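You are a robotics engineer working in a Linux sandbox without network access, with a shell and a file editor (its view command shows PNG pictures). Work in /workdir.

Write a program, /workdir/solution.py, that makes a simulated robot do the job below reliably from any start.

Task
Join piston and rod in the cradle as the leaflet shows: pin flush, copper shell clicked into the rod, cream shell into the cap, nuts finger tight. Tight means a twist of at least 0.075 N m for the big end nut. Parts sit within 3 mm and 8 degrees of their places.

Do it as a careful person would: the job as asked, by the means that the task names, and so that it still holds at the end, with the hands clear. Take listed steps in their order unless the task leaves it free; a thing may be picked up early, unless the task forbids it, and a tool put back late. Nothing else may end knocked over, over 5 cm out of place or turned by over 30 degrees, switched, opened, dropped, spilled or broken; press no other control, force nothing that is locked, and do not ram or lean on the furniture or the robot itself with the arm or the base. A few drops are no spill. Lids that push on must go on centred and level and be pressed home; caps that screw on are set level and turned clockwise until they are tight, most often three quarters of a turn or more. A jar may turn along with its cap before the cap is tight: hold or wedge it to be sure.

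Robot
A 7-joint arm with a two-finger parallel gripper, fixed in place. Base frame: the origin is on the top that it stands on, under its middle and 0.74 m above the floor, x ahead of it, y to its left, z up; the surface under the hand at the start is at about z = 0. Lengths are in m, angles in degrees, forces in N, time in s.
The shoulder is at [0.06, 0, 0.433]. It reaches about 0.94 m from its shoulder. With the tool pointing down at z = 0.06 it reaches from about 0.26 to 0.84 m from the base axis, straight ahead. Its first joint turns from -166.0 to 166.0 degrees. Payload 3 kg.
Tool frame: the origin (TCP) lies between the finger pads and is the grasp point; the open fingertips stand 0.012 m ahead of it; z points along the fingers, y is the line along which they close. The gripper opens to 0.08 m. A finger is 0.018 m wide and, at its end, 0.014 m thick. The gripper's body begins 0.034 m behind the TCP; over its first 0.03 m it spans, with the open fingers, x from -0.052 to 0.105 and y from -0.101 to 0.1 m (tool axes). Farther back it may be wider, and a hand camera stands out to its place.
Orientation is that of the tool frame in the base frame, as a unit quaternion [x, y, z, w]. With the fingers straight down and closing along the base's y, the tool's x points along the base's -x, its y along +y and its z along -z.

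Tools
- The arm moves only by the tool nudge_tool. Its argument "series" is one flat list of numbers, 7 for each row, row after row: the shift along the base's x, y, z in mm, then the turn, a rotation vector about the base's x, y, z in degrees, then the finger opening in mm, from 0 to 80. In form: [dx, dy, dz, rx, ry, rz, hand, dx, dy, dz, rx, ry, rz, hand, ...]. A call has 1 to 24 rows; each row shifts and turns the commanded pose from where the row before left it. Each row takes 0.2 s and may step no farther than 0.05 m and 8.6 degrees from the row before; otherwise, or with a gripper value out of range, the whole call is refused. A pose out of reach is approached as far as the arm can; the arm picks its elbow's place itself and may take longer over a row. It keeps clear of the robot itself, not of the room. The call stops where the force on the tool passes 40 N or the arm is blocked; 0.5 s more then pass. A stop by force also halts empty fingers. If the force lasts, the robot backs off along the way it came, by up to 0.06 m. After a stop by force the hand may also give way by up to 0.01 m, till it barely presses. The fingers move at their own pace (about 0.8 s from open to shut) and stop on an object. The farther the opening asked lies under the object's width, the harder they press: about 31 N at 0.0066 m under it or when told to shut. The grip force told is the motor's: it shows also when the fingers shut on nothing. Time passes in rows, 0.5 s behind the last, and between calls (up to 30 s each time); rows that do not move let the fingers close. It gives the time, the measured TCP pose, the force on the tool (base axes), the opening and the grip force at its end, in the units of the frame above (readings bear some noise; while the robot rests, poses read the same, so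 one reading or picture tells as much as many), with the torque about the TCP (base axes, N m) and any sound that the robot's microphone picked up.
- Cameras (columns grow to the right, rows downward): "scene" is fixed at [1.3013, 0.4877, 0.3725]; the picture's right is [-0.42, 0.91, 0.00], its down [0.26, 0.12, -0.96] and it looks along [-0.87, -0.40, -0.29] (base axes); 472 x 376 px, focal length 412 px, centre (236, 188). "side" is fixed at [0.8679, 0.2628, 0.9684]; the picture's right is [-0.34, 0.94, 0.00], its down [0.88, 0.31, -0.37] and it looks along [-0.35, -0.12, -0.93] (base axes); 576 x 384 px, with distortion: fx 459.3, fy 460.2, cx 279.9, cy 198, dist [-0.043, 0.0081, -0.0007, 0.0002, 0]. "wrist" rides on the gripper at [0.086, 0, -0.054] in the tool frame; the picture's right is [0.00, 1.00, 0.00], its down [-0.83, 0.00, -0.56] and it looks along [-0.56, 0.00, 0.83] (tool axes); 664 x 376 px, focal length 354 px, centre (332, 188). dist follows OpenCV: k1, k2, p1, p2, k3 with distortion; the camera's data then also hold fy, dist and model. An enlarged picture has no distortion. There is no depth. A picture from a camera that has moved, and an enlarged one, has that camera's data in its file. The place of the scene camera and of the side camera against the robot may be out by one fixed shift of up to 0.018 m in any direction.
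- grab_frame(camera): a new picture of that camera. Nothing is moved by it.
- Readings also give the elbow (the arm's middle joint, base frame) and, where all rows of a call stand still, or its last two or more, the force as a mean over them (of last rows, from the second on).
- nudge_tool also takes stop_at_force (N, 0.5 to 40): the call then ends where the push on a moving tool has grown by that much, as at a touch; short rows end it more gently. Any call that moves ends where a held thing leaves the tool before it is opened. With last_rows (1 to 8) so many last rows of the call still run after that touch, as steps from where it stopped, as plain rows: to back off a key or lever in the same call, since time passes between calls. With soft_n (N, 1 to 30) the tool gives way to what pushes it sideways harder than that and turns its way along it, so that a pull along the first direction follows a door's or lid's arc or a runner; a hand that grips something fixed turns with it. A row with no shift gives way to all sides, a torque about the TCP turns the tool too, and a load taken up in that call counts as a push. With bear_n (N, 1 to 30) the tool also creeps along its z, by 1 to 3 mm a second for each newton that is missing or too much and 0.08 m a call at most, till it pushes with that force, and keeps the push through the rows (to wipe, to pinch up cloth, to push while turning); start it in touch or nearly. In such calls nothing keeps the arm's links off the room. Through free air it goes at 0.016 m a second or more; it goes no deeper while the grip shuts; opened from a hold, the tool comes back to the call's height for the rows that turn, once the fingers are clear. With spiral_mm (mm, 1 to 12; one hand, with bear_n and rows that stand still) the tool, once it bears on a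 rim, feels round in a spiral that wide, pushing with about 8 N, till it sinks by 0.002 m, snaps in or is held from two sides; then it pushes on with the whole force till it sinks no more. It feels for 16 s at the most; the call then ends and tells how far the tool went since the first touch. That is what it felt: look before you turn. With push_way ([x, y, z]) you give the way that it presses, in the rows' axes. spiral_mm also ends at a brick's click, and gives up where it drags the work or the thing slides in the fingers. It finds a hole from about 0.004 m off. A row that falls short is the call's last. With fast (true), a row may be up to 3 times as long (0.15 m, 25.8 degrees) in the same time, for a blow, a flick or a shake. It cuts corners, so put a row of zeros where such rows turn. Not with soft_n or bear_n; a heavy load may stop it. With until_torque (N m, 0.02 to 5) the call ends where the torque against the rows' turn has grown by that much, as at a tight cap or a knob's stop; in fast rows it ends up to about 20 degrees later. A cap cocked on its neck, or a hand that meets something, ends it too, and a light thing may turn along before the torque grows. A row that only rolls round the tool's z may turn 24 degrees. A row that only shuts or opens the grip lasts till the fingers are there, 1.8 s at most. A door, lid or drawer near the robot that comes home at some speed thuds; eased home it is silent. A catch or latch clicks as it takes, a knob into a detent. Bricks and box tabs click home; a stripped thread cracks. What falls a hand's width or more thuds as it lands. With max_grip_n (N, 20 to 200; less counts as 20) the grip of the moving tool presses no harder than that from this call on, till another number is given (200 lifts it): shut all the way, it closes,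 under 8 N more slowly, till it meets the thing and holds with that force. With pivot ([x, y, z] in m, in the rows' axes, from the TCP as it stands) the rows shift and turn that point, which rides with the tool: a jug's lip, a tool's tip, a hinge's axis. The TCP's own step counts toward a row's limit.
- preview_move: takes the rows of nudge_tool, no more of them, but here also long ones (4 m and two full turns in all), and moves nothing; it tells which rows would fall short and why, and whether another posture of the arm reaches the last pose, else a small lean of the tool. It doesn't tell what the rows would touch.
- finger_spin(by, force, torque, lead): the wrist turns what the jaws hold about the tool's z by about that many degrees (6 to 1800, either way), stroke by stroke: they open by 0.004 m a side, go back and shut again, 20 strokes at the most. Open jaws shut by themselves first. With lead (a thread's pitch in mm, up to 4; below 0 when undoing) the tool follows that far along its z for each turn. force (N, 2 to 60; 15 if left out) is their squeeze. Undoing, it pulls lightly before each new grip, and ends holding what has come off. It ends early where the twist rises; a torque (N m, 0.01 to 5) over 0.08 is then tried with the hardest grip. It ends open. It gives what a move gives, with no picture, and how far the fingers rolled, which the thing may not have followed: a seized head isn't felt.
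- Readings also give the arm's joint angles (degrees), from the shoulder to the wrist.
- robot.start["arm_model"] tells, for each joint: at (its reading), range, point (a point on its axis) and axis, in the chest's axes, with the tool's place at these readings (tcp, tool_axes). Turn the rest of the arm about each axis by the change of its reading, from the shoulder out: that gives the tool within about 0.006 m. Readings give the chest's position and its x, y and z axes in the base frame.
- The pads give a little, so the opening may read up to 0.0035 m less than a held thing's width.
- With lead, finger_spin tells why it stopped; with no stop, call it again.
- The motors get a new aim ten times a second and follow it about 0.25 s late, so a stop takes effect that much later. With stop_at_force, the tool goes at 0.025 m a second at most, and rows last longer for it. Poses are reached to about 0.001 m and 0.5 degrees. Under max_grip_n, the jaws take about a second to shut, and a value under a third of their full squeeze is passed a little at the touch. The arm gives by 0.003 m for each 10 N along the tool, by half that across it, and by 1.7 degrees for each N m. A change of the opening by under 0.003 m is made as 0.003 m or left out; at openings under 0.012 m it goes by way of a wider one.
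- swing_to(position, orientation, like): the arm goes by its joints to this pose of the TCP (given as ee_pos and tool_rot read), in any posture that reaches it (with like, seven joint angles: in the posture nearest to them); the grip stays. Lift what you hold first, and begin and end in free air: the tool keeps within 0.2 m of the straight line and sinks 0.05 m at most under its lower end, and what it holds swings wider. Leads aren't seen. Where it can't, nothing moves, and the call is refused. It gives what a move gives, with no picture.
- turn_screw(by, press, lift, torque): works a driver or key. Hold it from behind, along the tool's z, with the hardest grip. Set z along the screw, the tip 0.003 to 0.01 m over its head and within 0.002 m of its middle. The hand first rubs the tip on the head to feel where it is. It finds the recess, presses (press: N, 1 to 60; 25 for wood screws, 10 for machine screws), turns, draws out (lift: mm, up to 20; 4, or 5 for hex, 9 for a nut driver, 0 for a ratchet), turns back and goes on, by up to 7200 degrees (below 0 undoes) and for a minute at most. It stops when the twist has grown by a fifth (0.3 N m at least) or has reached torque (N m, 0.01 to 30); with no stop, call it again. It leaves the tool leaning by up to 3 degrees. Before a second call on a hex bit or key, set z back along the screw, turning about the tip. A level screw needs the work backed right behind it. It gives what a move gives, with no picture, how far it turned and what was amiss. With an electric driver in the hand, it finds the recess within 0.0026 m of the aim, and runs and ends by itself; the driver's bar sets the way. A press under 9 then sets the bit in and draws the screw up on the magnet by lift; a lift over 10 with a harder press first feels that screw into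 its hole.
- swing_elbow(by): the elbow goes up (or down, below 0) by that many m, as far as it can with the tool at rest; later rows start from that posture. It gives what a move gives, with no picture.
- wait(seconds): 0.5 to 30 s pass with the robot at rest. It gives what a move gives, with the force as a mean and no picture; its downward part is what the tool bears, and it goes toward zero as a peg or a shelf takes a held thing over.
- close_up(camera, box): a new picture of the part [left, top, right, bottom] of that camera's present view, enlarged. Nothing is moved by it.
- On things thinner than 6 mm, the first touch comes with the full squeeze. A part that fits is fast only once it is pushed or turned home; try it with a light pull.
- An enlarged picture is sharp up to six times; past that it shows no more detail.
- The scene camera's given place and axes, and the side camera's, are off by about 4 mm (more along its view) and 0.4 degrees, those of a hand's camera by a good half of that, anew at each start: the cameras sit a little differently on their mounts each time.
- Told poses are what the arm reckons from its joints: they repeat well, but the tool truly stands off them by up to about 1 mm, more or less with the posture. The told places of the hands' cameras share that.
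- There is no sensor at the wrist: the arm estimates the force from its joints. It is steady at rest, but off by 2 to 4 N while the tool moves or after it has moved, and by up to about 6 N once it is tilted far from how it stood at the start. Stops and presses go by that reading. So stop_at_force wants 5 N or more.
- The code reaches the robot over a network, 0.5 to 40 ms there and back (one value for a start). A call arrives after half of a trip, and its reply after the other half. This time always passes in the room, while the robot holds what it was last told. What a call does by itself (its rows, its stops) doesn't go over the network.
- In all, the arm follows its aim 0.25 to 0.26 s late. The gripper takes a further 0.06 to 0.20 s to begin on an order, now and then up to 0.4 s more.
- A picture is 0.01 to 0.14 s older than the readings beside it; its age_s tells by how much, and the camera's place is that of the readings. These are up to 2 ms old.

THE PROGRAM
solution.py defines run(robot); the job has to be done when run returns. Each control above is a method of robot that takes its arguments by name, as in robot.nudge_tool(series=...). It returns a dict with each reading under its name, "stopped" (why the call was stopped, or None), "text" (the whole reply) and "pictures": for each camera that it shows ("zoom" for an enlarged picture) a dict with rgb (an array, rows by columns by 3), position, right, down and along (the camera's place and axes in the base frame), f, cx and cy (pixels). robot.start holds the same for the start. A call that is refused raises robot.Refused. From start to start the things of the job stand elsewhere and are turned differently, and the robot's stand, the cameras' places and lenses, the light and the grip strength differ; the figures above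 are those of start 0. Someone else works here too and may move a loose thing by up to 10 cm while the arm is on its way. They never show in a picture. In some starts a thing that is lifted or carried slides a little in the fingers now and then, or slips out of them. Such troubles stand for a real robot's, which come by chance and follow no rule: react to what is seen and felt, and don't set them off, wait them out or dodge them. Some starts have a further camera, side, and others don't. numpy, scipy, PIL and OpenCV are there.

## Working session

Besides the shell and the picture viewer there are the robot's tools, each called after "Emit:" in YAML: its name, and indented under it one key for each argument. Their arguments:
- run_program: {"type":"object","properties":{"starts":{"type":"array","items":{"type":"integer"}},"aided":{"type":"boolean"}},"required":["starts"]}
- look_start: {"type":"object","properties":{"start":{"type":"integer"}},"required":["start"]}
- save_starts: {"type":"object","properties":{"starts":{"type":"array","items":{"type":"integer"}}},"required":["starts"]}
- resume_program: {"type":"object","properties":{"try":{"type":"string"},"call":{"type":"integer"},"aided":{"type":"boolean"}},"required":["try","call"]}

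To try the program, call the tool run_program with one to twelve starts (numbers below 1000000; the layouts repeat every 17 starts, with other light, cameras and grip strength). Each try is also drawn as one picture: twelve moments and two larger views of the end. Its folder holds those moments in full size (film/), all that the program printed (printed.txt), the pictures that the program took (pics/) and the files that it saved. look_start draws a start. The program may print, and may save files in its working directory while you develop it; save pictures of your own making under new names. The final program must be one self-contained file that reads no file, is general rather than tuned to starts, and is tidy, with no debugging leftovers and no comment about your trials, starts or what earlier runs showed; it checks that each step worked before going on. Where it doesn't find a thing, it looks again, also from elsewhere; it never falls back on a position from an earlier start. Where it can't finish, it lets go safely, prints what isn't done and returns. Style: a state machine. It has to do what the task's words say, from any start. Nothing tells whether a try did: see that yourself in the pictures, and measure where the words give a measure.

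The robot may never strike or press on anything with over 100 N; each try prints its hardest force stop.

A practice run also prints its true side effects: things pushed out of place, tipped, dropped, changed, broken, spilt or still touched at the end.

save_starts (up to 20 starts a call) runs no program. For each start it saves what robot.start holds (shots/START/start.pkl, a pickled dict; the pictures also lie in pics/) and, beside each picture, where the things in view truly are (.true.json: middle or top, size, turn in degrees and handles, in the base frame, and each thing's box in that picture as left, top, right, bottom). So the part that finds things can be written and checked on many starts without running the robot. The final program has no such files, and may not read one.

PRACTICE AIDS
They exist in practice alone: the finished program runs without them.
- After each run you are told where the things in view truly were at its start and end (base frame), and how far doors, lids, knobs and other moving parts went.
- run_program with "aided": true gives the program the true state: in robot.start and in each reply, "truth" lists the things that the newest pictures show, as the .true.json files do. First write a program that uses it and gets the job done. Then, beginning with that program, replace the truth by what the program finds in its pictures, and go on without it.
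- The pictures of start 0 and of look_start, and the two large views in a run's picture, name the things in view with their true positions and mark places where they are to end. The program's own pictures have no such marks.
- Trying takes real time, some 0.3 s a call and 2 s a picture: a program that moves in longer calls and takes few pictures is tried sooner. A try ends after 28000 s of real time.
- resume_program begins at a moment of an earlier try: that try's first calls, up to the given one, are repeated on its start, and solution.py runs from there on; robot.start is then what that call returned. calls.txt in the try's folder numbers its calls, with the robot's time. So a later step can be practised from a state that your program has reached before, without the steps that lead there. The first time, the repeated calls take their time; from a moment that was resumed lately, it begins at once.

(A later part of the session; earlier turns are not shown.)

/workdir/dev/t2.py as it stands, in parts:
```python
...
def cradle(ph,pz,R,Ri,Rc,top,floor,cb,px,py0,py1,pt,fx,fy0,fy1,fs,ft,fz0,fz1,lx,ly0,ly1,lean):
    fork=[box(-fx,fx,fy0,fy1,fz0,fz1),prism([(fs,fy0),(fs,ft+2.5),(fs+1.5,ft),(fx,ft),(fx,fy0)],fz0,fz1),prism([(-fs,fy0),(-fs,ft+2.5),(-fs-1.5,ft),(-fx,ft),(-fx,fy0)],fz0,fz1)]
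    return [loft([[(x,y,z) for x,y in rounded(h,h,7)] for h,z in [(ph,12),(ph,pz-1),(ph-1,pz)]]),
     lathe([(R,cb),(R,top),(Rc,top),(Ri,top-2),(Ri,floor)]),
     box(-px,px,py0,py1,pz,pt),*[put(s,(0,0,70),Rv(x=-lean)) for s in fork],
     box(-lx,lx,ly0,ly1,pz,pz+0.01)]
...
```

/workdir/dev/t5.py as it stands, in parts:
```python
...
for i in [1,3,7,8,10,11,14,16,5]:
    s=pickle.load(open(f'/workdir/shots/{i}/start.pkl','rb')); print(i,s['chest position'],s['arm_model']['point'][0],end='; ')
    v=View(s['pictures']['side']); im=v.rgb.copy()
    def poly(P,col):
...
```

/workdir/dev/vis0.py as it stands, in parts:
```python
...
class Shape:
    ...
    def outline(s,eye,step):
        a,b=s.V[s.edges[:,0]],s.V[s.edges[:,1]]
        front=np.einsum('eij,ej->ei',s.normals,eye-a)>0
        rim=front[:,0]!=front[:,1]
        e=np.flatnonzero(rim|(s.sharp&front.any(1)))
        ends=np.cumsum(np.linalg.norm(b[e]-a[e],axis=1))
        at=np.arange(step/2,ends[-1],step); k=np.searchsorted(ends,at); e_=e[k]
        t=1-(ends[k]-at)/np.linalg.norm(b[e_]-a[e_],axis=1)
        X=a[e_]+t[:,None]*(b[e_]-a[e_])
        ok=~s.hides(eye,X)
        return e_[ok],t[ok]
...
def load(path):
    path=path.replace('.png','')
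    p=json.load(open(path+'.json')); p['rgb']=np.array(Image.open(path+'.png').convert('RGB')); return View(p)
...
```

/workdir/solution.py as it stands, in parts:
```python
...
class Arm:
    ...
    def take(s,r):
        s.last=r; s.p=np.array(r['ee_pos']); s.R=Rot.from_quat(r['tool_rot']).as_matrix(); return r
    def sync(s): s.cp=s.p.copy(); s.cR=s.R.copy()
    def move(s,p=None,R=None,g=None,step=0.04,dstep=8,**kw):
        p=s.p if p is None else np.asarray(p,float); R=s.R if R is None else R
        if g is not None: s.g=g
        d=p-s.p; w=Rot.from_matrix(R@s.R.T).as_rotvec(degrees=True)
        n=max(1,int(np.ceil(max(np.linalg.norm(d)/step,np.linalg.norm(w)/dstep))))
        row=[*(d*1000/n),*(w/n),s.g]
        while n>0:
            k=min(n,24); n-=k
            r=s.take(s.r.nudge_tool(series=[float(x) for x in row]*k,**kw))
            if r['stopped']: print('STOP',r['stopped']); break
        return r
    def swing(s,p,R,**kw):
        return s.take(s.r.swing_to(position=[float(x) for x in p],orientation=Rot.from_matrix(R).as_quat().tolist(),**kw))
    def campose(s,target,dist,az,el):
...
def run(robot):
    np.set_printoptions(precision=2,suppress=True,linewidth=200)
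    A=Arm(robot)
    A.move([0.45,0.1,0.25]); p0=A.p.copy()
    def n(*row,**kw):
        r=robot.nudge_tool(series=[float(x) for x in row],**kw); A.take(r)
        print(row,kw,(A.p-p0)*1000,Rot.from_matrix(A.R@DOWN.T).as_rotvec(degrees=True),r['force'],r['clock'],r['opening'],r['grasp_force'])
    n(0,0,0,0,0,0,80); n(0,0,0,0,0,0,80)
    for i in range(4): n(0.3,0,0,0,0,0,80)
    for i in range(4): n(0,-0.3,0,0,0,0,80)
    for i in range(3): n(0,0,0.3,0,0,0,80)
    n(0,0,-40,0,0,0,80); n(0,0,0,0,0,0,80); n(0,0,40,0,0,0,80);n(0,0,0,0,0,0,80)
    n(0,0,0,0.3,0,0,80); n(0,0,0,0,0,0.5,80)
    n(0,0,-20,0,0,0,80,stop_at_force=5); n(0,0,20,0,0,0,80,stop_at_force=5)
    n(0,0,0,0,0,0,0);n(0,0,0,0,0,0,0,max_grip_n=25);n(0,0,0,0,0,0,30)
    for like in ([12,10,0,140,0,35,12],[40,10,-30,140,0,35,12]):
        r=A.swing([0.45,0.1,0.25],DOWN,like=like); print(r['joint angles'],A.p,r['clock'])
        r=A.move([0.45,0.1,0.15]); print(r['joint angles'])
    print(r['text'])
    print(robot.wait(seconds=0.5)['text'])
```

```bash
cd /workdir
mkdir -p src; cat > src/a_geometry.py <<'E'
"""Join a piston and its connecting rod in the cradle, as the leaflet shows.

The parts are found and measured by fitting their outlines to pictures of the hand camera.
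A state machine then fetches, fits and checks them one after the other.
Poses are 4 x 4 matrices in m; the dimensions of the parts and of the hand are written in mm.
"""
from dataclasses import dataclass

import cv2
import numpy as np
from scipy.spatial.transform import Rotation

MM = 1e-3
EX, EY, EZ = np.eye(3)


# ---------------------------------------------------------------------------------- geometry

def pose(p=(0, 0, 0), R=np.eye(3)):
    T = np.eye(4)
    T[:3, :3], T[:3, 3] = R, p
    return T


def shift(x=0.0, y=0.0, z=0.0):
    """A shift given in mm."""
    return pose(np.array([x, y, z]) * MM)


def turn(x=0.0, y=0.0, z=0.0):
    """A turn given as a rotation vector in degrees."""
    return pose(R=Rotation.from_rotvec([x, y, z], degrees=True).as_matrix())


def twist(v):
    """The pose of a small shift (m) and turn (rad)."""
    return pose(v[:3], Rotation.from_rotvec(v[3:]).as_matrix())


def inverse(T):
    return pose(-T[:3, :3].T @ T[:3, 3], T[:3, :3].T)


def apply(T, X):
    return np.asarray(X) @ T[:3, :3].T + T[:3, 3]


def moved(T, by):
    return pose(T[:3, 3] + by, T[:3, :3])


def unit(v):
    return v / np.linalg.norm(v, axis=-1, keepdims=True)


def angle(a, b):
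    return np.degrees(np.arccos(np.clip(unit(a) @ unit(b), -1, 1)))


def apart(A, B):
    """How far two poses differ, in mm and in degrees."""
    rotation = Rotation.from_matrix(A[:3, :3].T @ B[:3, :3])
    return np.linalg.norm(A[:3, 3] - B[:3, 3]) / MM, np.degrees(rotation.magnitude())


def aligning(a, b):
    """The smallest turn that takes the direction a to b."""
    return pose(R=Rotation.align_vectors([b], [a])[0].as_matrix())


class Boxes:
    """Oriented boxes that stand in for things in collision tests."""

    def __init__(self, spans=()):
        spans = np.reshape(spans, (-1, 3, 2)) * MM
        self.half = (spans[..., 1] - spans[..., 0]) / 2
        self.frames = np.reshape([pose(c) for c in spans.mean(2)], (-1, 4, 4))

    @classmethod
    def of(cls, frames, half):
        boxes = cls()
        boxes.frames, boxes.half = frames, half
        return boxes

    def at(self, T):
        return Boxes.of(T @ self.frames, self.half)

    def grown(self, by):
        return Boxes.of(self.frames, self.half + by * MM)

    def __add__(self, other):
        return Boxes.of(np.concatenate([self.frames, other.frames]), np.concatenate([self.half, other.half]))

    def gap(self, poses, other):
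        """For each pose of these boxes, how far (mm, at least) they stay from the other boxes."""
        frames = np.reshape(poses, (-1, 1, 4, 4)) @ self.frames
        back = other.frames[:, :3, :3].transpose(0, 2, 1)
        R = back @ frames[:, :, None, :3, :3]
        t = (back @ (frames[:, :, None, :3, 3] - other.frames[:, :3, 3])[..., None])[..., 0]
        a, b = np.broadcast_to(self.half[:, None], t.shape), np.broadcast_to(other.half, t.shape)
        gaps = (np.abs(t) - b - (np.abs(R) @ a[..., None])[..., 0]).max(-1)
        near = gaps < 0.04
        R, t, a, b = R[near], t[near], a[near], b[near]
        own = R.transpose(0, 2, 1)
        axes = np.concatenate([own] + [np.cross(own, e) for e in np.eye(3)], 1)
        length = np.linalg.norm(axes, axis=2)
        reach = np.abs(axes @ R) @ a[..., None] + np.abs(axes) @ b[..., None]
        along = (np.abs(axes @ t[..., None]) - reach)[..., 0] / np.maximum(length, 1e-3)
        gaps[near] = np.maximum(gaps[near], np.where(length > 1e-3, along, -1).max(1))
        return gaps.min((1, 2), initial=1.0) / MM

    def block(self, eye, points):
        """Which of the points a box hides from the eye."""
        axes = self.frames[:, :3, :3]
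        origin = ((eye - self.frames[:, None, :3, 3]) @ axes)
        way = (points - eye) @ axes + 1e-12
        low, high = (-self.half[:, None] - origin) / way, (self.half[:, None] - origin) / way
        enter, leave = np.minimum(low, high).max(2), np.maximum(low, high).min(2)
        return ((enter < leave) & (enter < 1) & (leave > 0)).any(0)


def loft(rings, hollow=False):
    """A solid through rings of points; a hollow one leads from the last ring back to the first."""
    rings = np.asarray(rings, float)
    k, n = rings.shape[:2]
    faces = [[i * n + j, i * n + (j + 1) % n, (i + 1) % k * n + (j + 1) % n, (i + 1) % k * n + j]
             for i in range(k if hollow else k - 1) for j in range(n)]
    if not hollow:
        faces += [list(range(n))[::-1], list(range((k - 1) * n, k * n))]
    return rings.reshape(-1, 3) * MM, faces


def prism(outline, z0, z1):
    return loft([[(x, y, z) for x, y in outline] for z in (z0, z1)])


def block(x0, x1, y0, y1, z0, z1):
    return prism([(x0, y0), (x1, y0), (x1, y1), (x0, y1)], z0, z1)


def lathe(profile, hollow=False, n=32):
    a = np.arange(n) * 2 * np.pi / n
    return loft([np.c_[r * np.cos(a), r * np.sin(a), np.full(n, z)] for r, z in profile], hollow)


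def tube(r0, r1, z0, z1, n=32):
    return lathe([(r0, z0), (r1, z0), (r1, z1), (r0, z1)], True, n)


def arc(r0, r1, z0, z1, start, end, n=17):
    section = [(r0, z0), (r1, z0), (r1, z1), (r0, z1)]
    return loft([[(r * np.cos(a), r * np.sin(a), z) for r, z in section]
                 for a in np.radians(np.linspace(start, end, n))])


def rounded_square(half, radius):
    corners = enumerate([(1, 1), (-1, 1), (-1, -1), (1, -1)])
    return [(sx * (half - radius) + radius * np.cos(a), sy * (half - radius) + radius * np.sin(a))
            for q, (sx, sy) in corners for a in np.linspace(q, q + 1, 4) * np.pi / 2]


def put(T, solid):
    return apply(T, solid[0]), solid[1]


def twice(*solids):
    """The solids and their copies, turned half round about z."""
    return [put(turn(z=a), solid) for solid in solids for a in (0, 180)]


class Shape:
    """A thing made of solids, with the outline that it shows to a camera."""

    def __init__(self, solids):
        triangles, edges, normals, first = [], [], [], 0
        for corners, faces in solids:
            areas = np.array([np.cross(corners[f], corners[np.roll(f, -1)]).sum(0) for f in faces])
            outward = int(np.sign(sum(n @ corners[f[0]] for n, f in zip(areas, faces))))
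            sides = {}
            for normal, face in zip(outward * unit(areas), faces):
                face = [first + i for i in face]
                triangles += [[face[0], *face[i:i + 2]][::outward] for i in range(1, len(face) - 1)]
                for ends in zip(face, face[1:] + face[:1]):
                    sides.setdefault(tuple(sorted(ends)), []).append(normal)
            edges += sides
            normals += sides.values()
            first += len(corners)
        self.corners = np.vstack([corners for corners, _ in solids])
        self.triangles, self.edges = self.corners[np.array(triangles)], self.corners[np.array(edges)]
        self.normals = np.array(normals)
        self.sharp = (self.normals[:, 0] * self.normals[:, 1]).sum(1) < 0.8
        self.boxes = Boxes([np.c_[corners.min(0), corners.max(0)] / MM for corners, _ in solids])
        self.middle = (self.corners.min(0) + self.corners.max(0)) / 2
        self.radius = np.linalg.norm(self.corners - self.middle, axis=1).max()
        self.sketches = {}

    def hides(self, eye, points):
        """Which of the points lie behind or inside this shape, seen from the eye."""
        a, b, c = (self.triangles - eye).transpose(1, 0, 2)
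        normal = np.cross(b - a, c - a)
        height = (normal * a).sum(1)
        a, b, c, normal, height = (v[height < 0].astype(np.float32) for v in (a, b, c, normal, height))
        rays = (points - eye - 0.3 * MM * unit(points - eye)).astype(np.float32)
        hit = rays @ normal.T < height
        for p, q in ((a, b), (b, c), (c, a)):
            hit &= rays @ np.cross(p, q).T <= 0
        return hit.any(1)

    def outline(self, eye, count):
        """Points on the rims and sharp edges that the eye sees, and the edges' directions there."""
        front = np.einsum('eij,ej->ei', self.normals, eye - self.edges[:, 0]) > 0
        start, end = self.edges[(front[:, 0] != front[:, 1]) | (self.sharp & front.any(1))].transpose(1, 0, 2)
        sight = unit(start - eye)
        seen_length = np.linalg.norm(np.cross(end - start, sight), axis=1) + 1e-9
        total = np.cumsum(seen_length)
        marks = (np.arange(count) + 0.5) * total[-1] / count
        k = np.searchsorted(total, marks)
        points = end[k] + ((total[k] - marks) / seen_length[k])[:, None] * (start[k] - end[k])
        seen = ~self.hides(eye, points)
        return points[seen], unit(end - start)[k[seen]]

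    def sketch(self, eye):
        """A coarse outline, shared by nearby places of the eye."""
        key = tuple(np.round(unit(eye - self.middle) * 7))
        if key not in self.sketches:
            self.sketches[key] = self.outline(self.middle + unit(np.array(key)) * 0.25, 200)
        return self.sketches[key]
E
cat > src/b_models.py <<'E'


# ------------------------------------------------------------------------------------ models
# The cradle's frame has its origin on the table under the cup, x along the board and y toward
# the post. A part's frame has x along its bore and z upward, as the part sits in the cradle.

BORE = turn(*[120 / np.sqrt(3)] * 3)            # lays a solid of revolution along x
BOARD_TOP, PLATE_TOP, CUP_FLOOR = 12.0, 24.0, 45.5
PIN_HEIGHT, ROD_LENGTH, STUD_Y, STUD_TOP = 25.6, 104.8, 29.5, 134.2
CAP_HEIGHT, NUT_HEIGHT, PIN_LENGTH = 19.6, 13.4, 54.0
ROD_LEAN = 7.0
PISTON_SEAT = shift(z=CUP_FLOOR)
ROD_SEAT = shift(z=CUP_FLOOR + PIN_HEIGHT) @ turn(x=-ROD_LEAN)

CRADLE = Shape([
    loft([[(x, y, z) for x, y in rounded_square(half, 7)] for half, z in [(80, 12), (80, 23.2), (79, 24.2)]]),
    block(-55, 55, -75, -60.8, 24.2, 24.3),
    lathe([(37.8, 45), (37.8, 53.9), (32.9, 53.9), (32, 52), (32, CUP_FLOOR)]),
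    block(-11.8, 11.8, 56, 73.6, 24.2, 160.3),
    put(ROD_SEAT, block(-16.9, 16.9, 37.3, 48.3, 83.3, 99)),
    *[put(ROD_SEAT, prism([(s * 10.5, 37.3), (s * 10.5, 31), (s * 12.5, 28.6), (s * 15, 28.6), (s * 16.9, 31),
                           (s * 16.9, 37.3)], 83.3, 99)) for s in (1, -1)]])
PISTON = Shape([
    lathe([(30.8, 0.5), (30.8, 11.6)]),
    *twice(arc(27.9, 31, 11.6, 47.1, 46, 134, 11),
           put(shift(z=PIN_HEIGHT) @ BORE, tube(8.2, 12.45, 11.3, 26.3)),
           block(18, 20.9, 11, 22, 11.6, 35.6), block(18, 20.9, -22, -11, 11.6, 35.6))])
ROD = Shape([
    put(BORE, tube(8.7, 12.3, -9.85, 9.85)),
    put(BORE, prism([(-8.5, 9), (8.5, 9), (14.45, 81), (-14.45, 81)], -6.5, 6.5)),
    put(shift(z=ROD_LENGTH) @ BORE, arc(21.65, 27.6, -10, 10, 180, 360)),
    *twice(block(-10, 10, 21.8, 36.5, 87.3, ROD_LENGTH),
           put(shift(y=STUD_Y), lathe([(3.7, ROD_LENGTH), (3.7, STUD_TOP - 1), (2.7, STUD_TOP)], n=16)))])
PIN = Shape([put(BORE, tube(4.3, 7.9, -26.8, 26.8))])
SHELL = Shape([put(BORE, arc(19.5, 21.5, -9.82, 9.82, 180, 360))])
CAP = Shape([
    put(BORE, arc(21.65, 27.6, -10, 10, 0, 180)),
    block(-10, 10, -11.9, 11.9, 25, 29.3),
    *twice(block(-10, 10, 21.8, 37.4, 0, CAP_HEIGHT))])
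NUT = Shape([lathe([(7.5, -5.7), (7.5, 5.7)], n=6), tube(4.3, 6.3, -NUT_HEIGHT / 2, NUT_HEIGHT / 2, 24)])

# The furniture of the job in the cradle's frame. The leaflet is allowed any place behind the board.
TABLE = Boxes([[-600, 600, -235, 420, -100, 0]])
BOARD = Boxes([[-310, 310, -170, 130, 0, BOARD_TOP]])
RAILS = Boxes([[-310, -296, -160, 120, 12, 25], [296, 310, -160, 120, 12, 25]])
CHOCKS = Boxes([[215, 245, -4, 3, 12, 17], [215, 245, 17, 24, 12, 17]])
FIXTURE = (Boxes([[-80, 80, -80, 80, 12, 24.5], [-12, 12, 56, 74, 24, 161]])
           + sum((Boxes([[-38, 38, -16, 16, 24, 54]]).at(turn(z=a)) for a in (0, 45, 90, 135)), Boxes())
           + Boxes([[-17, 17, 37.3, 49, 83, 100], [-17, -10.5, 28, 38, 83, 100],
                    [10.5, 17, 28, 38, 83, 100]]).at(ROD_SEAT))
BOLTS = Boxes([[x - 7, x + 7, y - 7, y + 7, 24, 30] for x in (-69, 69) for y in (-69, 69)])
LEAFLET = Boxes([[-330, 330, 0, 330, -150, 0]]).at(shift(y=152) @ turn(x=54))

# The robot's stand and column in the base frame, and the hand in the tool's frame.
STAND = Boxes([[-250, 165, -140, 220, 50, 105], [-100, 140, -85, 85, 100, 520]])
HAND = Boxes([[-21, 21, -103, 103, -65, -34], [-32, 32, -104, 104, -112, -65], [-54, -30, -17, 17, -83, -42],
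              [72, 108, -20, 20, -86, -48], [28, 80, -10, 10, -104, -74]])
WRIST = sum((Boxes([[-47, 47, -33, 33, -290, -110]]).at(turn(z=a)) for a in (0, 90)),
            Boxes([[-42, 42, -95, 108, -152, -110]]))
MOUNT = shift(85.7, 0, -54.8) @ turn(y=-34.24) @ turn(z=90)


def fingers(opening):
    """The boxes of both fingers at an opening in mm."""
    parts = [(6, 14.2, 8, 12), (8.9, 14.2, -5.5, 9.5), (10.5, 19, -14, -5.5), (10.5, 25, -34, -14)]
    finger = Boxes([[-half, half, opening / 2, opening / 2 + thick, z0, z1] for half, thick, z0, z1 in parts])
    return finger + finger.at(turn(z=180))


def fingertips(opening):
    """The shape of both fingertips, which tells where the camera sits on its mount."""
    side = [(8.8, -5.5), (8.8, 8.6), (7.9, 10.5), (6, 11.8), (-6, 11.8), (-7.9, 10.5), (-8.8, 8.6), (-8.8, -5.5)]
    return Shape(twice(*[loft([[(x, opening / 2 + y, z) for x, z in side] for y in ends])
                         for ends in [(0, 9.3), (9.3, 14.2)]]))
E
cat > src/c_vision.py <<'E'


# ------------------------------------------------------------------------------------ vision

class View:
    """A picture with its camera's pose and the edges that it shows."""
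    BINS = 12

    def __init__(self, picture, correction=np.eye(4)):
        axes = np.c_[picture['right'], picture['down'], picture['along']]
        self.told = pose(picture['position'], Rotation.from_matrix(axes).as_matrix())
        self.pose = self.told @ correction
        self.f, self.centre = picture['f'], np.array([picture['cx'], picture['cy']]) - 0.5
        self.rgb = np.asarray(picture['rgb'])
        self.size = np.array(self.rgb.shape[1::-1])
        self.tone = cv2.GaussianBlur(np.log(self.rgb.astype(np.float32) + 20), (0, 0), 1.0)
        self.hand = Boxes()
        dx, dy = (cv2.Sobel(self.tone, cv2.CV_32F, *order) / 8 for order in ((1, 0), (0, 1)))
        channel = np.argmax(dx ** 2 + dy ** 2, 2)[..., None]
        dx, dy = (np.take_along_axis(d, channel, 2)[..., 0] for d in (dx, dy))
        self.slope = np.hypot(dx, dy)
        self.noise = max(float(np.median(self.slope)), 0.003)
        self.edges = cv2.Canny(np.int16(dx * 1e4), np.int16(dy * 1e4), self.noise * 2.5e4,
                               self.noise * 4.5e4, L2gradient=True) > 0
        facing = np.arctan2(dy, dx)
        self.distance = np.array([
            cv2.distanceTransform(np.uint8(~self.edges | (np.abs(np.sin(facing - a)) > 0.3)), cv2.DIST_L2, 3)
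            for a in np.arange(self.BINS) * np.pi / self.BINS])

    @property
    def eye(self):
        return self.pose[:3, 3]

    def project(self, points):
        local = (points - self.eye) @ self.pose[:3, :3]
        return self.centre + self.f * local[..., :2] / np.maximum(local[..., 2:], 1e-3)

    def on_plane(self, pixels, height):
        """Where the rays of some pixels meet a level plane."""
        flat = (np.asarray(pixels) - self.centre) / self.f
        rays = np.concatenate([flat, np.ones_like(flat[..., :1])], -1) @ self.pose[:3, :3].T
        return self.eye + rays * (height - self.eye[2]) / np.minimum(rays[..., 2:], -1e-3)

    def scale(self, point):
        """Pixels for each mm at a point."""
        return self.f * MM / max((point - self.eye) @ self.pose[:3, 2], 0.02)

    def inside(self, pixels):
        return ((pixels > 3) & (pixels < self.size - 4)).all(-1)

    def trace(self, points, directions):
        """The pixels of points on edges, and the edges' normals in the picture."""
        pixels = self.project(points)
        along = self.project(points + 1e-4 * directions) - pixels
        return pixels, unit(along[:, ::-1] * [1, -1] + 1e-12)

    def bins(self, normals):
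        return np.round(np.arctan2(normals[:, 1], normals[:, 0]) * self.BINS / np.pi).astype(int) % self.BINS

    def visible(self, shape, T, others=(), count=500):
        """The outline of a shape, in its own frame, as far as nothing hides it in this view."""
        points, directions = shape.outline(apply(inverse(T), self.eye), count)
        world = apply(T, points)
        seen = self.inside(self.project(world)) & ~self.hand.at(self.pose).block(self.eye, world)
        for other, place in others:
            back = inverse(place)
            seen &= ~other.hides(apply(back, self.eye), apply(back, world))
        return points[seen], directions[seen]

    def search(self, pixels, normals, reach):
        """How far along its normal the likeliest edge lies from each pixel, and how clear it is."""
        steps = np.arange(-int(2 * reach) - 3, int(2 * reach) + 4)
        profile = 0
        for aside in (-1.5, 0, 1.5):
            start = pixels + aside * normals[:, ::-1] * [1, -1]
            at = (start[:, None] + steps[:, None] * normals[:, None]).astype(np.float32)
            profile = profile + cv2.remap(self.tone, at, None, cv2.INTER_LINEAR, None, cv2.BORDER_REPLICATE) / 3
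        slope = np.abs(profile[:, 2:] - profile[:, :-2]).max(2) / 2
        before, here, after = slope[:, :-2], slope[:, 1:-1], slope[:, 2:]
        clarity = np.clip((here / self.noise - 2) / 6, 0, 1) * ((here > before) & (here >= after))
        offset = steps[2:-2] + 0.5 * (before - after) / np.minimum(before - 2 * here + after, -1e-9)
        likely = np.sqrt(clarity) * here ** 0.25 * np.exp(-0.5 * (steps[2:-2] / reach) ** 2)
        best = np.arange(len(pixels)), likely.argmax(1)
        return np.where(clarity[best] > 0, offset[best], 0), clarity[best]


def agreement(shape, T, views, others=()):
    """The share of a shape's visible outline that lies on edges of the pictures."""
    found = []
    for view in views:
        points, directions = view.visible(shape, T, others)
        pixels, normals = view.trace(apply(T, points), directions @ T[:3, :3].T)
        x, y = np.round(pixels).astype(int).T
        slack = max(1.5, 0.35 * view.scale(apply(T, shape.middle)))
        found += list(view.distance[view.bins(normals), y, x] <= slack)
    return np.sum(found) / max(len(found), 60 * len(views))


def edge_equations(view, T, outline, reach):
    """Weighted equations for the twist of a pose that brings an outline onto a picture's edges."""
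    points, directions = outline
    world = apply(T, points)
    pixels, normals = view.trace(world, directions @ T[:3, :3].T)
    scale = view.scale(world.mean(0))
    reach = max(reach * scale, 1.5)
    offset, clarity = view.search(pixels, normals, reach)
    local = (world - view.eye) @ view.pose[:3, :3]
    pull = np.c_[normals, -(normals * local[:, :2]).sum(1) / local[:, 2]] * view.f / local[:, 2:]
    pull = pull @ view.pose[:3, :3].T
    weight = np.sqrt(clarity) / (1 + (offset / (0.6 * reach)) ** 2) / (1.0 + 0.3 * scale + 0.3 * reach)
    return world, pull * weight[:, None], offset * weight


def twist_rows(T, world, pull):
    """How a twist of the frame T moves points along their pull."""
    pull, arm = pull @ T[:3, :3], (world - T[:3, 3]) @ T[:3, :3]
    return np.c_[pull, np.cross(arm, pull)]


def spread(mm, degrees):
    """Standard deviations of a twist."""
    return np.r_[np.broadcast_to(mm, 3) * MM, np.radians(np.broadcast_to(degrees, 3))]


def refine(shape, T, views, doubt, reaches=(2, 1.2, 0.7, 0.4, 0.25), others=(), anchors=(), sway=0.3):
    """Fit the pose of a shape to pictures, from a guess with the given doubt.

    Each view may stand off its pose by about sway mm; anchors, things with known poses, tell how.
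    Returns the pose; the views' poses are corrected in place.
    """
    deviation = np.r_[doubt, np.full(3 * len(views), sway * MM + 1e-9)]
    state, guess, eyes = np.zeros(len(deviation)), T, [view.eye.copy() for view in views]
    for round_, reach in enumerate(reaches):
        things = [(shape, T), *anchors]
        if round_ % 2 == 0:
            outlines = [[view.visible(*thing, [*others, *things[:k], *things[k + 1:]])
                         for k, thing in enumerate(things)] for view in views]
        for _ in range(2):
            normal, right = np.diag(deviation ** -2), -state / deviation ** 2
            for i, view in enumerate(views):
                for k, outline in enumerate(outlines[i]):
                    if len(outline[0]) < 8:
                        continue
                    place = things[k][1] if k else T
                    world, pull, offset = edge_equations(view, place, outline, min(reach, 1.0) if k else reach)
                    rows = np.zeros((len(pull), len(state)))
                    rows[:, 6 + 3 * i:9 + 3 * i] = -pull
                    if k == 0:
                        rows[:, :6] = twist_rows(T, world, pull)
                    normal, right = normal + rows.T @ rows, right + rows.T @ offset
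            state = state + np.linalg.solve(normal, right)
            T = guess @ twist(state[:6])
            for i, view in enumerate(views):
                view.pose = pose(eyes[i] + state[6 + 3 * i:9 + 3 * i], view.pose[:3, :3])
    return T


def calibrate(correction, cradle, views, finger_views):
    """Fit the camera's error on its mount and the cradle's pose to pictures of cradle and fingers."""
    deviation = np.r_[spread(3, 0.3), spread([20, 20, 2], [0.03, 0.03, 5]), np.full(3 * len(views), 0.3 * MM)]
    state = np.zeros(len(deviation))
    state[:6] = np.r_[correction[:3, 3], Rotation.from_matrix(correction[:3, :3]).as_rotvec()]
    for reach in (4, 4, 3, 2, 1.5, 1, 0.7, 0.5, 0.3, 0.3):
        correction, place = twist(state[:6]), cradle @ twist(state[6:12])
        normal, right = np.diag(deviation ** -2), -state / deviation ** 2
        for i, (view, shape) in enumerate([(view, CRADLE) for view in views] + finger_views):
            own = slice(12 + 3 * i, 15 + 3 * i)
            T = place if shape is CRADLE else np.eye(4)
            view.pose = moved(view.told @ correction, state[own] if shape is CRADLE else 0)
            world, pull, offset = edge_equations(view, T, view.visible(shape, T, count=900), reach)
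            rows = np.zeros((len(pull), len(state)))
            rows[:, :6] = -twist_rows(view.pose, world, pull)
            if shape is CRADLE:
                rows[:, 6:12], rows[:, own] = twist_rows(T, world, pull), -pull
            normal, right = normal + rows.T @ rows, right + rows.T @ offset
        state = state + np.linalg.solve(normal, right)
    return twist(state[:6]), cradle @ twist(state[6:12])


def match(shape, guesses, view, radius, slack):
    """Slide each guessed pose over the picture by up to radius mm; returns (score, pose), best first."""
    middle = apply(guesses[0], shape.middle)
    scale = view.scale(middle)
    slack = max(slack * scale, 1.5)
    stride, span = max(int(slack), 1), int(radius * scale)
    steps = np.arange(-(span // stride), span // stride + 1) * stride
    pad = span + 1
    merit = np.pad(np.uint8(255 * np.exp(-0.5 * (view.distance / slack) ** 2)), [(0, 0), (pad, pad), (pad, pad)])
    slides = (steps[:, None] * merit.shape[2] + steps).ravel()
    results = []
    for T in guesses:
        points, directions = shape.sketch(apply(inverse(T), view.eye))
        pixels, normals = view.trace(apply(T, points), directions @ T[:3, :3].T)
        seen = view.inside(pixels)
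        x, y = np.round(pixels[seen]).astype(int).T + pad
        cells = np.ravel_multi_index((view.bins(normals[seen]), y, x), merit.shape)
        scores = merit.ravel()[cells[:, None] + slides].sum(0) / (255 * max(seen.sum(), 0.7 * len(seen)))
        row, column = divmod(scores.argmax(), len(steps))
        middle = apply(T, shape.middle)
        found = view.on_plane(view.project(middle) + steps[[column, row]], middle[2])
        results.append((scores.max(), moved(T, found - middle)))
    return sorted(results, key=lambda result: -result[0])


def green_patches(view):
    """The middles of green patches about as large as the cradle's plate."""
    red, green, blue = cv2.GaussianBlur(view.tone, (0, 0), 1.5).transpose(2, 0, 1)
    mask = np.uint8((green - red > 0.1) & (2 * green - red - blue > 0.2))
    mask = cv2.morphologyEx(mask, cv2.MORPH_OPEN, np.ones((5, 5)))
    patches = []
    for contour in cv2.findContours(mask, cv2.RETR_EXTERNAL, cv2.CHAIN_APPROX_SIMPLE)[0]:
        flat = view.on_plane(contour[:, 0], PLATE_TOP * MM)[:, :2].astype(np.float32)
        middle, sides, _ = cv2.minAreaRect(flat)
        if 0.09 < min(sides) and max(sides) < 0.33 and 0.2 < np.hypot(*middle) < 0.9:
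            patches.append(np.r_[middle, 0])
    return patches
E
cat > src/d_arm.py <<'E'


# --------------------------------------------------------------------------------------- arm

class Setback(Exception):
    """A step did not work out and has to be looked at again."""


class Kinematics:
    """The arm's geometry, for choosing postures before it moves."""
    READY = np.radians([0, 10, 0, 125, 0, 55, -45])

    def __init__(self, start):
        model, chest = start['arm_model'], np.array(start['chest position'])
        self.rest, self.limits = np.radians(model['at']), np.radians(model['range'])
        self.points, self.axes = np.array(model['point']) + chest, unit(np.array(model['axis']))
        self.tool = pose(np.array(model['tcp']) + chest,
                         Rotation.from_matrix(np.transpose(model['tool_axes'])).as_matrix())
        self.limits = self.limits + np.radians([8, -8])
        self.limits[1, 0] = np.radians(-60)
        self.limits[2] = np.radians([-75, 75])
        self.limits[3, 0] = np.radians(30)
        elbow, wrist = self.points[3], self.points[5]
        along = unit(wrist - elbow)
        across = unit(self.axes[5] - along * (along @ self.axes[5]))
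        forearm = pose(wrist, np.c_[np.cross(across, along), across, along])
        self.forearm = Boxes([[-65, 65, -65, 130, -200, 60], [-75, 75, -75, 75, -400, -200]]).at(forearm)

    def chain(self, q):
        """The motion of each link away from the rest posture, for an array of postures."""
        links, T = [], np.eye(4)
        for angles, axis, point in zip((q - self.rest).T, self.axes, self.points):
            K = np.cross(np.eye(3), axis)
            joint = np.tile(np.eye(4), (len(q), 1, 1))
            joint[:, :3, :3] += np.sin(angles)[:, None, None] * K + (1 - np.cos(angles))[:, None, None] * K @ K
            joint[:, :3, 3] = point - joint[:, :3, :3] @ point
            T = T @ joint
            links.append(T)
        return np.stack(links, 1)

    def strain(self, q):
        """How awkward postures are: near a limit, with the elbow aside or the wrist straight."""
        room = np.degrees(np.minimum(q - self.limits[:, 0], self.limits[:, 1] - q))
        return (np.exp(-room / 10).sum(1) + 0.5 * q[:, 2] ** 2 + 0.05 * q[:, 4] ** 2
                + np.exp(-(q[:, 5] + np.radians(10)).clip(0) / 0.3))

    def solve(self, targets, q, ease=0.15):
        """Postures that reach the targets, starting from q, and which of them do."""
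        targets, q = np.reshape(targets, (-1, 4, 4)), np.array(q, float).reshape(-1, 7)
        for round_ in range(45):
            links = self.chain(q)
            tool = links[:, -1] @ self.tool
            spin = Rotation.from_matrix(targets[:, :3, :3] @ tool[:, :3, :3].transpose(0, 2, 1)).as_rotvec()
            error = np.c_[targets[:, :3, 3] - tool[:, :3, 3], 0.3 * spin]
            axes = (links[..., :3, :3] @ self.axes[..., None])[..., 0]
            points = (links[..., :3, :3] @ self.points[..., None])[..., 0] + links[..., :3, 3]
            J = np.concatenate([np.cross(axes, tool[:, None, :3, 3] - points), 0.3 * axes], 2)
            relief = np.zeros_like(q)
            if round_ < 35:
                base = self.strain(q)
                relief = ease * np.transpose([(base - self.strain(q + 1e-3 * e)) / 1e-3 for e in np.eye(7)])
                relief = relief.clip(-0.2, 0.2)
            rest = error - (relief[:, None] @ J)[:, 0]
            step = relief + (J @ np.linalg.solve(J.transpose(0, 2, 1) @ J + 3e-4 * np.eye(6), rest[..., None]))[..., 0]
            q = np.clip(q + step / np.maximum(np.abs(step).max(1, keepdims=True) / 0.4, 1), *self.limits.T)
        return q, np.linalg.norm(error, axis=1) < 1 * MM

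    def postures(self, targets, obstacles):
        """The least awkward clear posture for each target, and its strain (infinite if there is none)."""
        targets = np.reshape(targets, (-1, 4, 4))
        wrists = np.radians([(0, -150), (0, 30), (90, -120), (-90, -120), (90, 0), (-90, 60)])
        seeds = np.tile(self.READY, (len(targets), len(wrists), 1))
        seeds[..., 0] = np.arctan2(targets[:, 1, 3], targets[:, 0, 3] - self.points[0, 0])[:, None]
        seeds[..., [4, 6]] = wrists
        q, reached = self.solve(np.repeat(targets, len(wrists), 0), seeds)
        reached[reached] = self.clear(q[reached], obstacles)
        strain = np.where(reached, self.strain(q), np.inf).reshape(len(targets), -1)
        best = np.arange(len(targets)), strain.argmin(1)
        return q.reshape(seeds.shape)[best], strain[best]

    def clear(self, q, obstacles):
        """Whether the forearm keeps off the obstacles and the hand off the forearm."""
        if not len(q):
            return np.zeros(0, bool)
        links = self.chain(q)
        hand = np.linalg.inv(links[:, 4]) @ links[:, 6] @ self.tool
        return (self.forearm.gap(links[:, 4], obstacles) > 10) & (HAND.gap(hand, self.forearm) > 5)


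class Arm:
    """The robot's moves and pictures, in poses."""

    def __init__(self, robot):
        self.robot = robot
        self.kinematics = Kinematics(robot.start)
        self.correction = np.eye(4)
        self.grip = 80.0
        self.sounds = ''
        self.read(robot.start)
        self.aim = self.pose

    def read(self, reply):
        self.reply = reply
        self.pose = pose(reply['ee_pos'], Rotation.from_quat(reply['tool_rot']).as_matrix())
        self.q = np.radians(reply['joint angles'])
        self.opening = reply['opening'] / MM
        self.force = np.array(reply['force'])
        self.sounds += ' '.join(line for line in reply['text'].lower().splitlines() if 'sound' in line or 'heard' in line)
        return reply

    def call(self, name, **arguments):
        try:
            return self.read(getattr(self.robot, name)(**arguments))
        except self.robot.Refused as refusal:
            raise Setback(f'{name} was refused: {refusal}')

    def go(self, *targets, step=20, **options):
        """Move straight through the targets, by step mm a row; returns whether nothing stopped the arm."""
        rows, last = [], self.aim
        for target in targets:
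            way = (target[:3, 3] - last[:3, 3]) / MM
            spin = Rotation.from_matrix(target[:3, :3] @ last[:3, :3].T).as_rotvec(degrees=True)
            count = int(max(np.linalg.norm(way) / step, np.linalg.norm(spin) / 6)) + 1
            rows += [[*way / count, *spin / count, self.grip]] * count
            last = target
        for first in range(0, len(rows), 24):
            self.call('nudge_tool', series=np.ravel(rows[first:first + 24]).tolist(), **options)
            if self.reply['stopped']:
                break
        arrived = not self.reply['stopped'] and apart(self.pose, last)[0] < 6
        self.aim = last if arrived else self.pose
        return arrived

    def glide(self, *targets, **options):
        """Move straight through what should be free air."""
        if not self.go(*targets, **options):
            raise Setback(f'the arm was held up: {self.reply["stopped"]}')

    def set_grip(self, opening, **options):
        self.grip = float(np.clip(opening, 0, 80))
        self.call('nudge_tool', series=[0, 0, 0, 0, 0, 0, self.grip], **options)

    def swing(self, target, q):
        self.call('swing_to', position=target[:3, 3].tolist(), like=np.degrees(q).tolist(),
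                  orientation=Rotation.from_matrix(target[:3, :3]).as_quat().tolist())
        arrived = not self.reply['stopped'] and apart(self.pose, target)[0] < 6
        self.aim = target if arrived else self.pose
        if not arrived:
            raise Setback(f'the arm was held up: {self.reply["stopped"]}')

    def route(self, target, goal, obstacles, load):
        """Poses and postures of the lowest clear way to the target: up, across and down."""
        arm = self.kinematics
        body = HAND + WRIST + fingers(self.opening) + load
        start_gap, end_gap = body.gap([self.pose, target], obstacles)
        ends = np.array([self.pose[:3, 3], target[:3, 3]])
        for height in (0, 0.1, 0.14, 0.18, 0.22, 0.26, 0.3, 0.35, 0.4, 0.46):
            tops = np.c_[ends[:, :2], ends[:, 2].clip(height)]
            lifted = [pose(top, T[:3, :3]) for top, T in zip(tops, (self.pose, target))]
            (first, last), reached = arm.solve(lifted, [self.q, goal], ease=0.03)
            if not reached.all():
                continue
            corners, postures = [ends[0], *tops, ends[1]], [self.q, first, last, goal]
            places, seeds, legs = [], [], []
            for leg in range(3):
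                way, bend = corners[leg + 1] - corners[leg], postures[leg + 1] - postures[leg]
                count = int(np.ceil(max(np.linalg.norm(way) / 0.015, np.abs(bend).max() / 0.07) - 0.1))
                for part in np.arange(1, count + 1) / max(count, 1):
                    places.append(corners[leg] + part * way)
                    seeds.append(postures[leg] + part * bend)
                    legs.append(leg)
            if not places:
                return [(target, goal)]
            tools = arm.chain(np.array(seeds))[:, -1] @ arm.tool
            straight = tools.copy()
            straight[:, :3, 3] = places
            q, reached = arm.solve(straight, seeds, ease=0)
            if not reached.all() or np.abs(np.diff(q, axis=0)).max(initial=0) > 0.25:
                q, straight = np.array(seeds), tools
            travelled = np.linalg.norm(straight[:, None, :3, 3] - ends, axis=2) / MM
            needed = np.minimum(np.array([start_gap, end_gap]) - 1 + 0.1 * travelled, 22).min(1)
            if (body.gap(straight, obstacles) > needed).all() and arm.clear(q, obstacles).all():
                stops, since = [], self.q
                for i in range(len(q) - 1):
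                    if legs[i] != legs[i + 1] or np.abs((q[i + 1] - since) * [2, 2, 2, 2, 1.3, 1.3, 0.7]).max() > 0.8:
                        stops.append((straight[i], q[i]))
                        since = q[i]
                return stops + [(target, goal)]
        return None

    def travel(self, target, goal, obstacles, load=Boxes()):
        """Take the tool, and the load that it holds, to a pose and posture without touching anything."""
        way = self.route(target, goal, obstacles, load)
        if way is None:
            raise Setback('there is no clear way for the arm')
        for stop in way:
            self.swing(*stop)

    @property
    def mount(self):
        return MOUNT @ self.correction

    def picture(self, middle=None, radius=0.0):
        """A view of the hand camera, enlarged on a sphere if one is given."""
        lens = self.robot.start['pictures']['wrist']
        size = np.array(lens['rgb'].shape[1::-1])
        box = np.r_[0, 0, size]
        if middle is not None:
            local = apply(inverse(self.pose @ self.mount), middle)
            half = size / 2 * np.clip(2 * lens['f'] * radius / max(local[2], 0.02) / size[1], 1 / 6, 1)
            centre = np.clip([lens['cx'], lens['cy']] + lens['f'] * local[:2] / max(local[2], 0.02), half, size - half)
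            box = np.round(np.r_[centre - half, centre + half])
        if box[2] - box[0] > 0.9 * size[0]:
            picture = self.robot.grab_frame(camera='wrist')['pictures']['wrist']
        else:
            picture = self.robot.close_up(camera='wrist', box=[int(edge) for edge in box])['pictures']['zoom']
        view = View(picture, self.correction)
        view.hand = fingers(self.opening).grown(0.4).at(inverse(self.mount))
        return view

    def camera_at(self, target, distance, heading, dip):
        """The tool's pose that points the camera at a target, along a heading and downward by dip degrees."""
        camera = pose(target) @ turn(z=heading) @ turn(y=90 + dip) @ turn(z=90) @ shift(z=-distance)
        return camera @ inverse(self.mount)
E
cat > build.sh <<'E'
#!/bin/bash
cd /workdir
cat src/*.py "$@" > solution.py
cat src/*.py > dev/sol.py
E
chmod +x build.sh; ./build.sh; cd dev; cat > t6.py <<'E'
from sol import *
import pickle,time
np.set_printoptions(precision=3,suppress=True,linewidth=200)
print(MOUNT,BORE[:3,:3])
s=pickle.load(open('/workdir/shots/4/start.pkl','rb'))
class R: start=s
A=Arm(R)
T=A.camera_at([0.4,0.2,0],300,0,55.76); print(T)
t=time.time(); print(np.degrees(A.kinematics.postures([T,A.camera_at([0.4,0.2,0],300,135,35)],STAND)[0]),time.time()-t)
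t=time.time(); q,st=A.kinematics.postures([A.camera_at([0.4,0.2,0],300,h,d) for h in range(0,360,30) for d in (30,56,90)],STAND);print(time.time()-t); print(np.c_[np.degrees(q).round(),st][::2])
t=time.time(); w=A.route(T,A.kinematics.postures(T,STAND)[0][0],STAND,Boxes()); print(time.time()-t,[np.degrees(q).round() for _,q in w])
E
python3 t6.py
```

```text
[[ 0.    -0.827 -0.563  0.086]
 [ 1.     0.     0.     0.   ]
 [ 0.    -0.563  0.827 -0.055]
 [ 0.     0.     0.     1.   ]] [[-0.  0.  1.]
 [ 1. -0.  0.]
 [ 0.  1. -0.]]
[[-1.     0.     0.     0.317]
 [ 0.     1.     0.     0.2  ]
 [-0.     0.    -1.     0.193]
 [ 0.     0.     0.     1.   ]]
[[ 110.546  -50.015  -75.     165.911  -76.231   43.76  -201.   ]
 [   8.968   22.11    -0.164  135.346   27.499   38.448 -150.224]] 0.026551246643066406
0.0693821907043457
[[ 134.      37.     -49.     156.     156.       2.     -65.       2.855]
 [  23.      20.      -0.     127.      14.      66.      13.       0.038]
 [  30.      -6.       0.     166.       0.      14.       0.         inf]
 [  18.       8.      -4.     166.     123.      22.    -168.         inf]
 [  38.      20.      -0.     127.     -13.      66.     -13.       0.037]
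 [  19.       1.       0.     163.      -1.      16.     -70.       0.995]
 [   5.      22.      -1.     140.      40.      38.    -152.       0.169]
 [  45.       8.       1.     147.     -48.      47.     -33.       0.233]
 [  21.      10.      -0.     149.      -1.      21.    -128.       0.356]
 [  16.      38.       4.     108.       7.      59.    -165.       0.059]
 [  32.      -1.      -0.     161.    -118.      20.     -33.       1.013]
 [  18.      15.      11.     142.      -7.      24.    -175.       0.333]
 [  22.      40.      21.     107.     -24.      62.    -183.       0.261]
 [  29.      -1.       0.     161.     120.      19.      32.       1.023]
 [ -24.      22.      57.     146.     -41.      28.    -201.         inf]
 [  34.      24.      22.     138.     -50.      44.    -201.       1.199]
 [  16.       8.      -1.     148.      49.      46.      33.       0.241]
 [  42.       1.      -0.     163.       1.      16.      71.       0.996]]Traceback (most recent call last):
  File "/workdir/dev/t6.py", line 11, in <module>
    t=time.time(); w=A.route(T,A.kinematics.postures(T,STAND)[0][0],STAND,Boxes()); print(time.time()-t,[np.degrees(q).round() for _,q in w])
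                                                                                                                                          ^
TypeError: 'NoneType' object is not iterable
```

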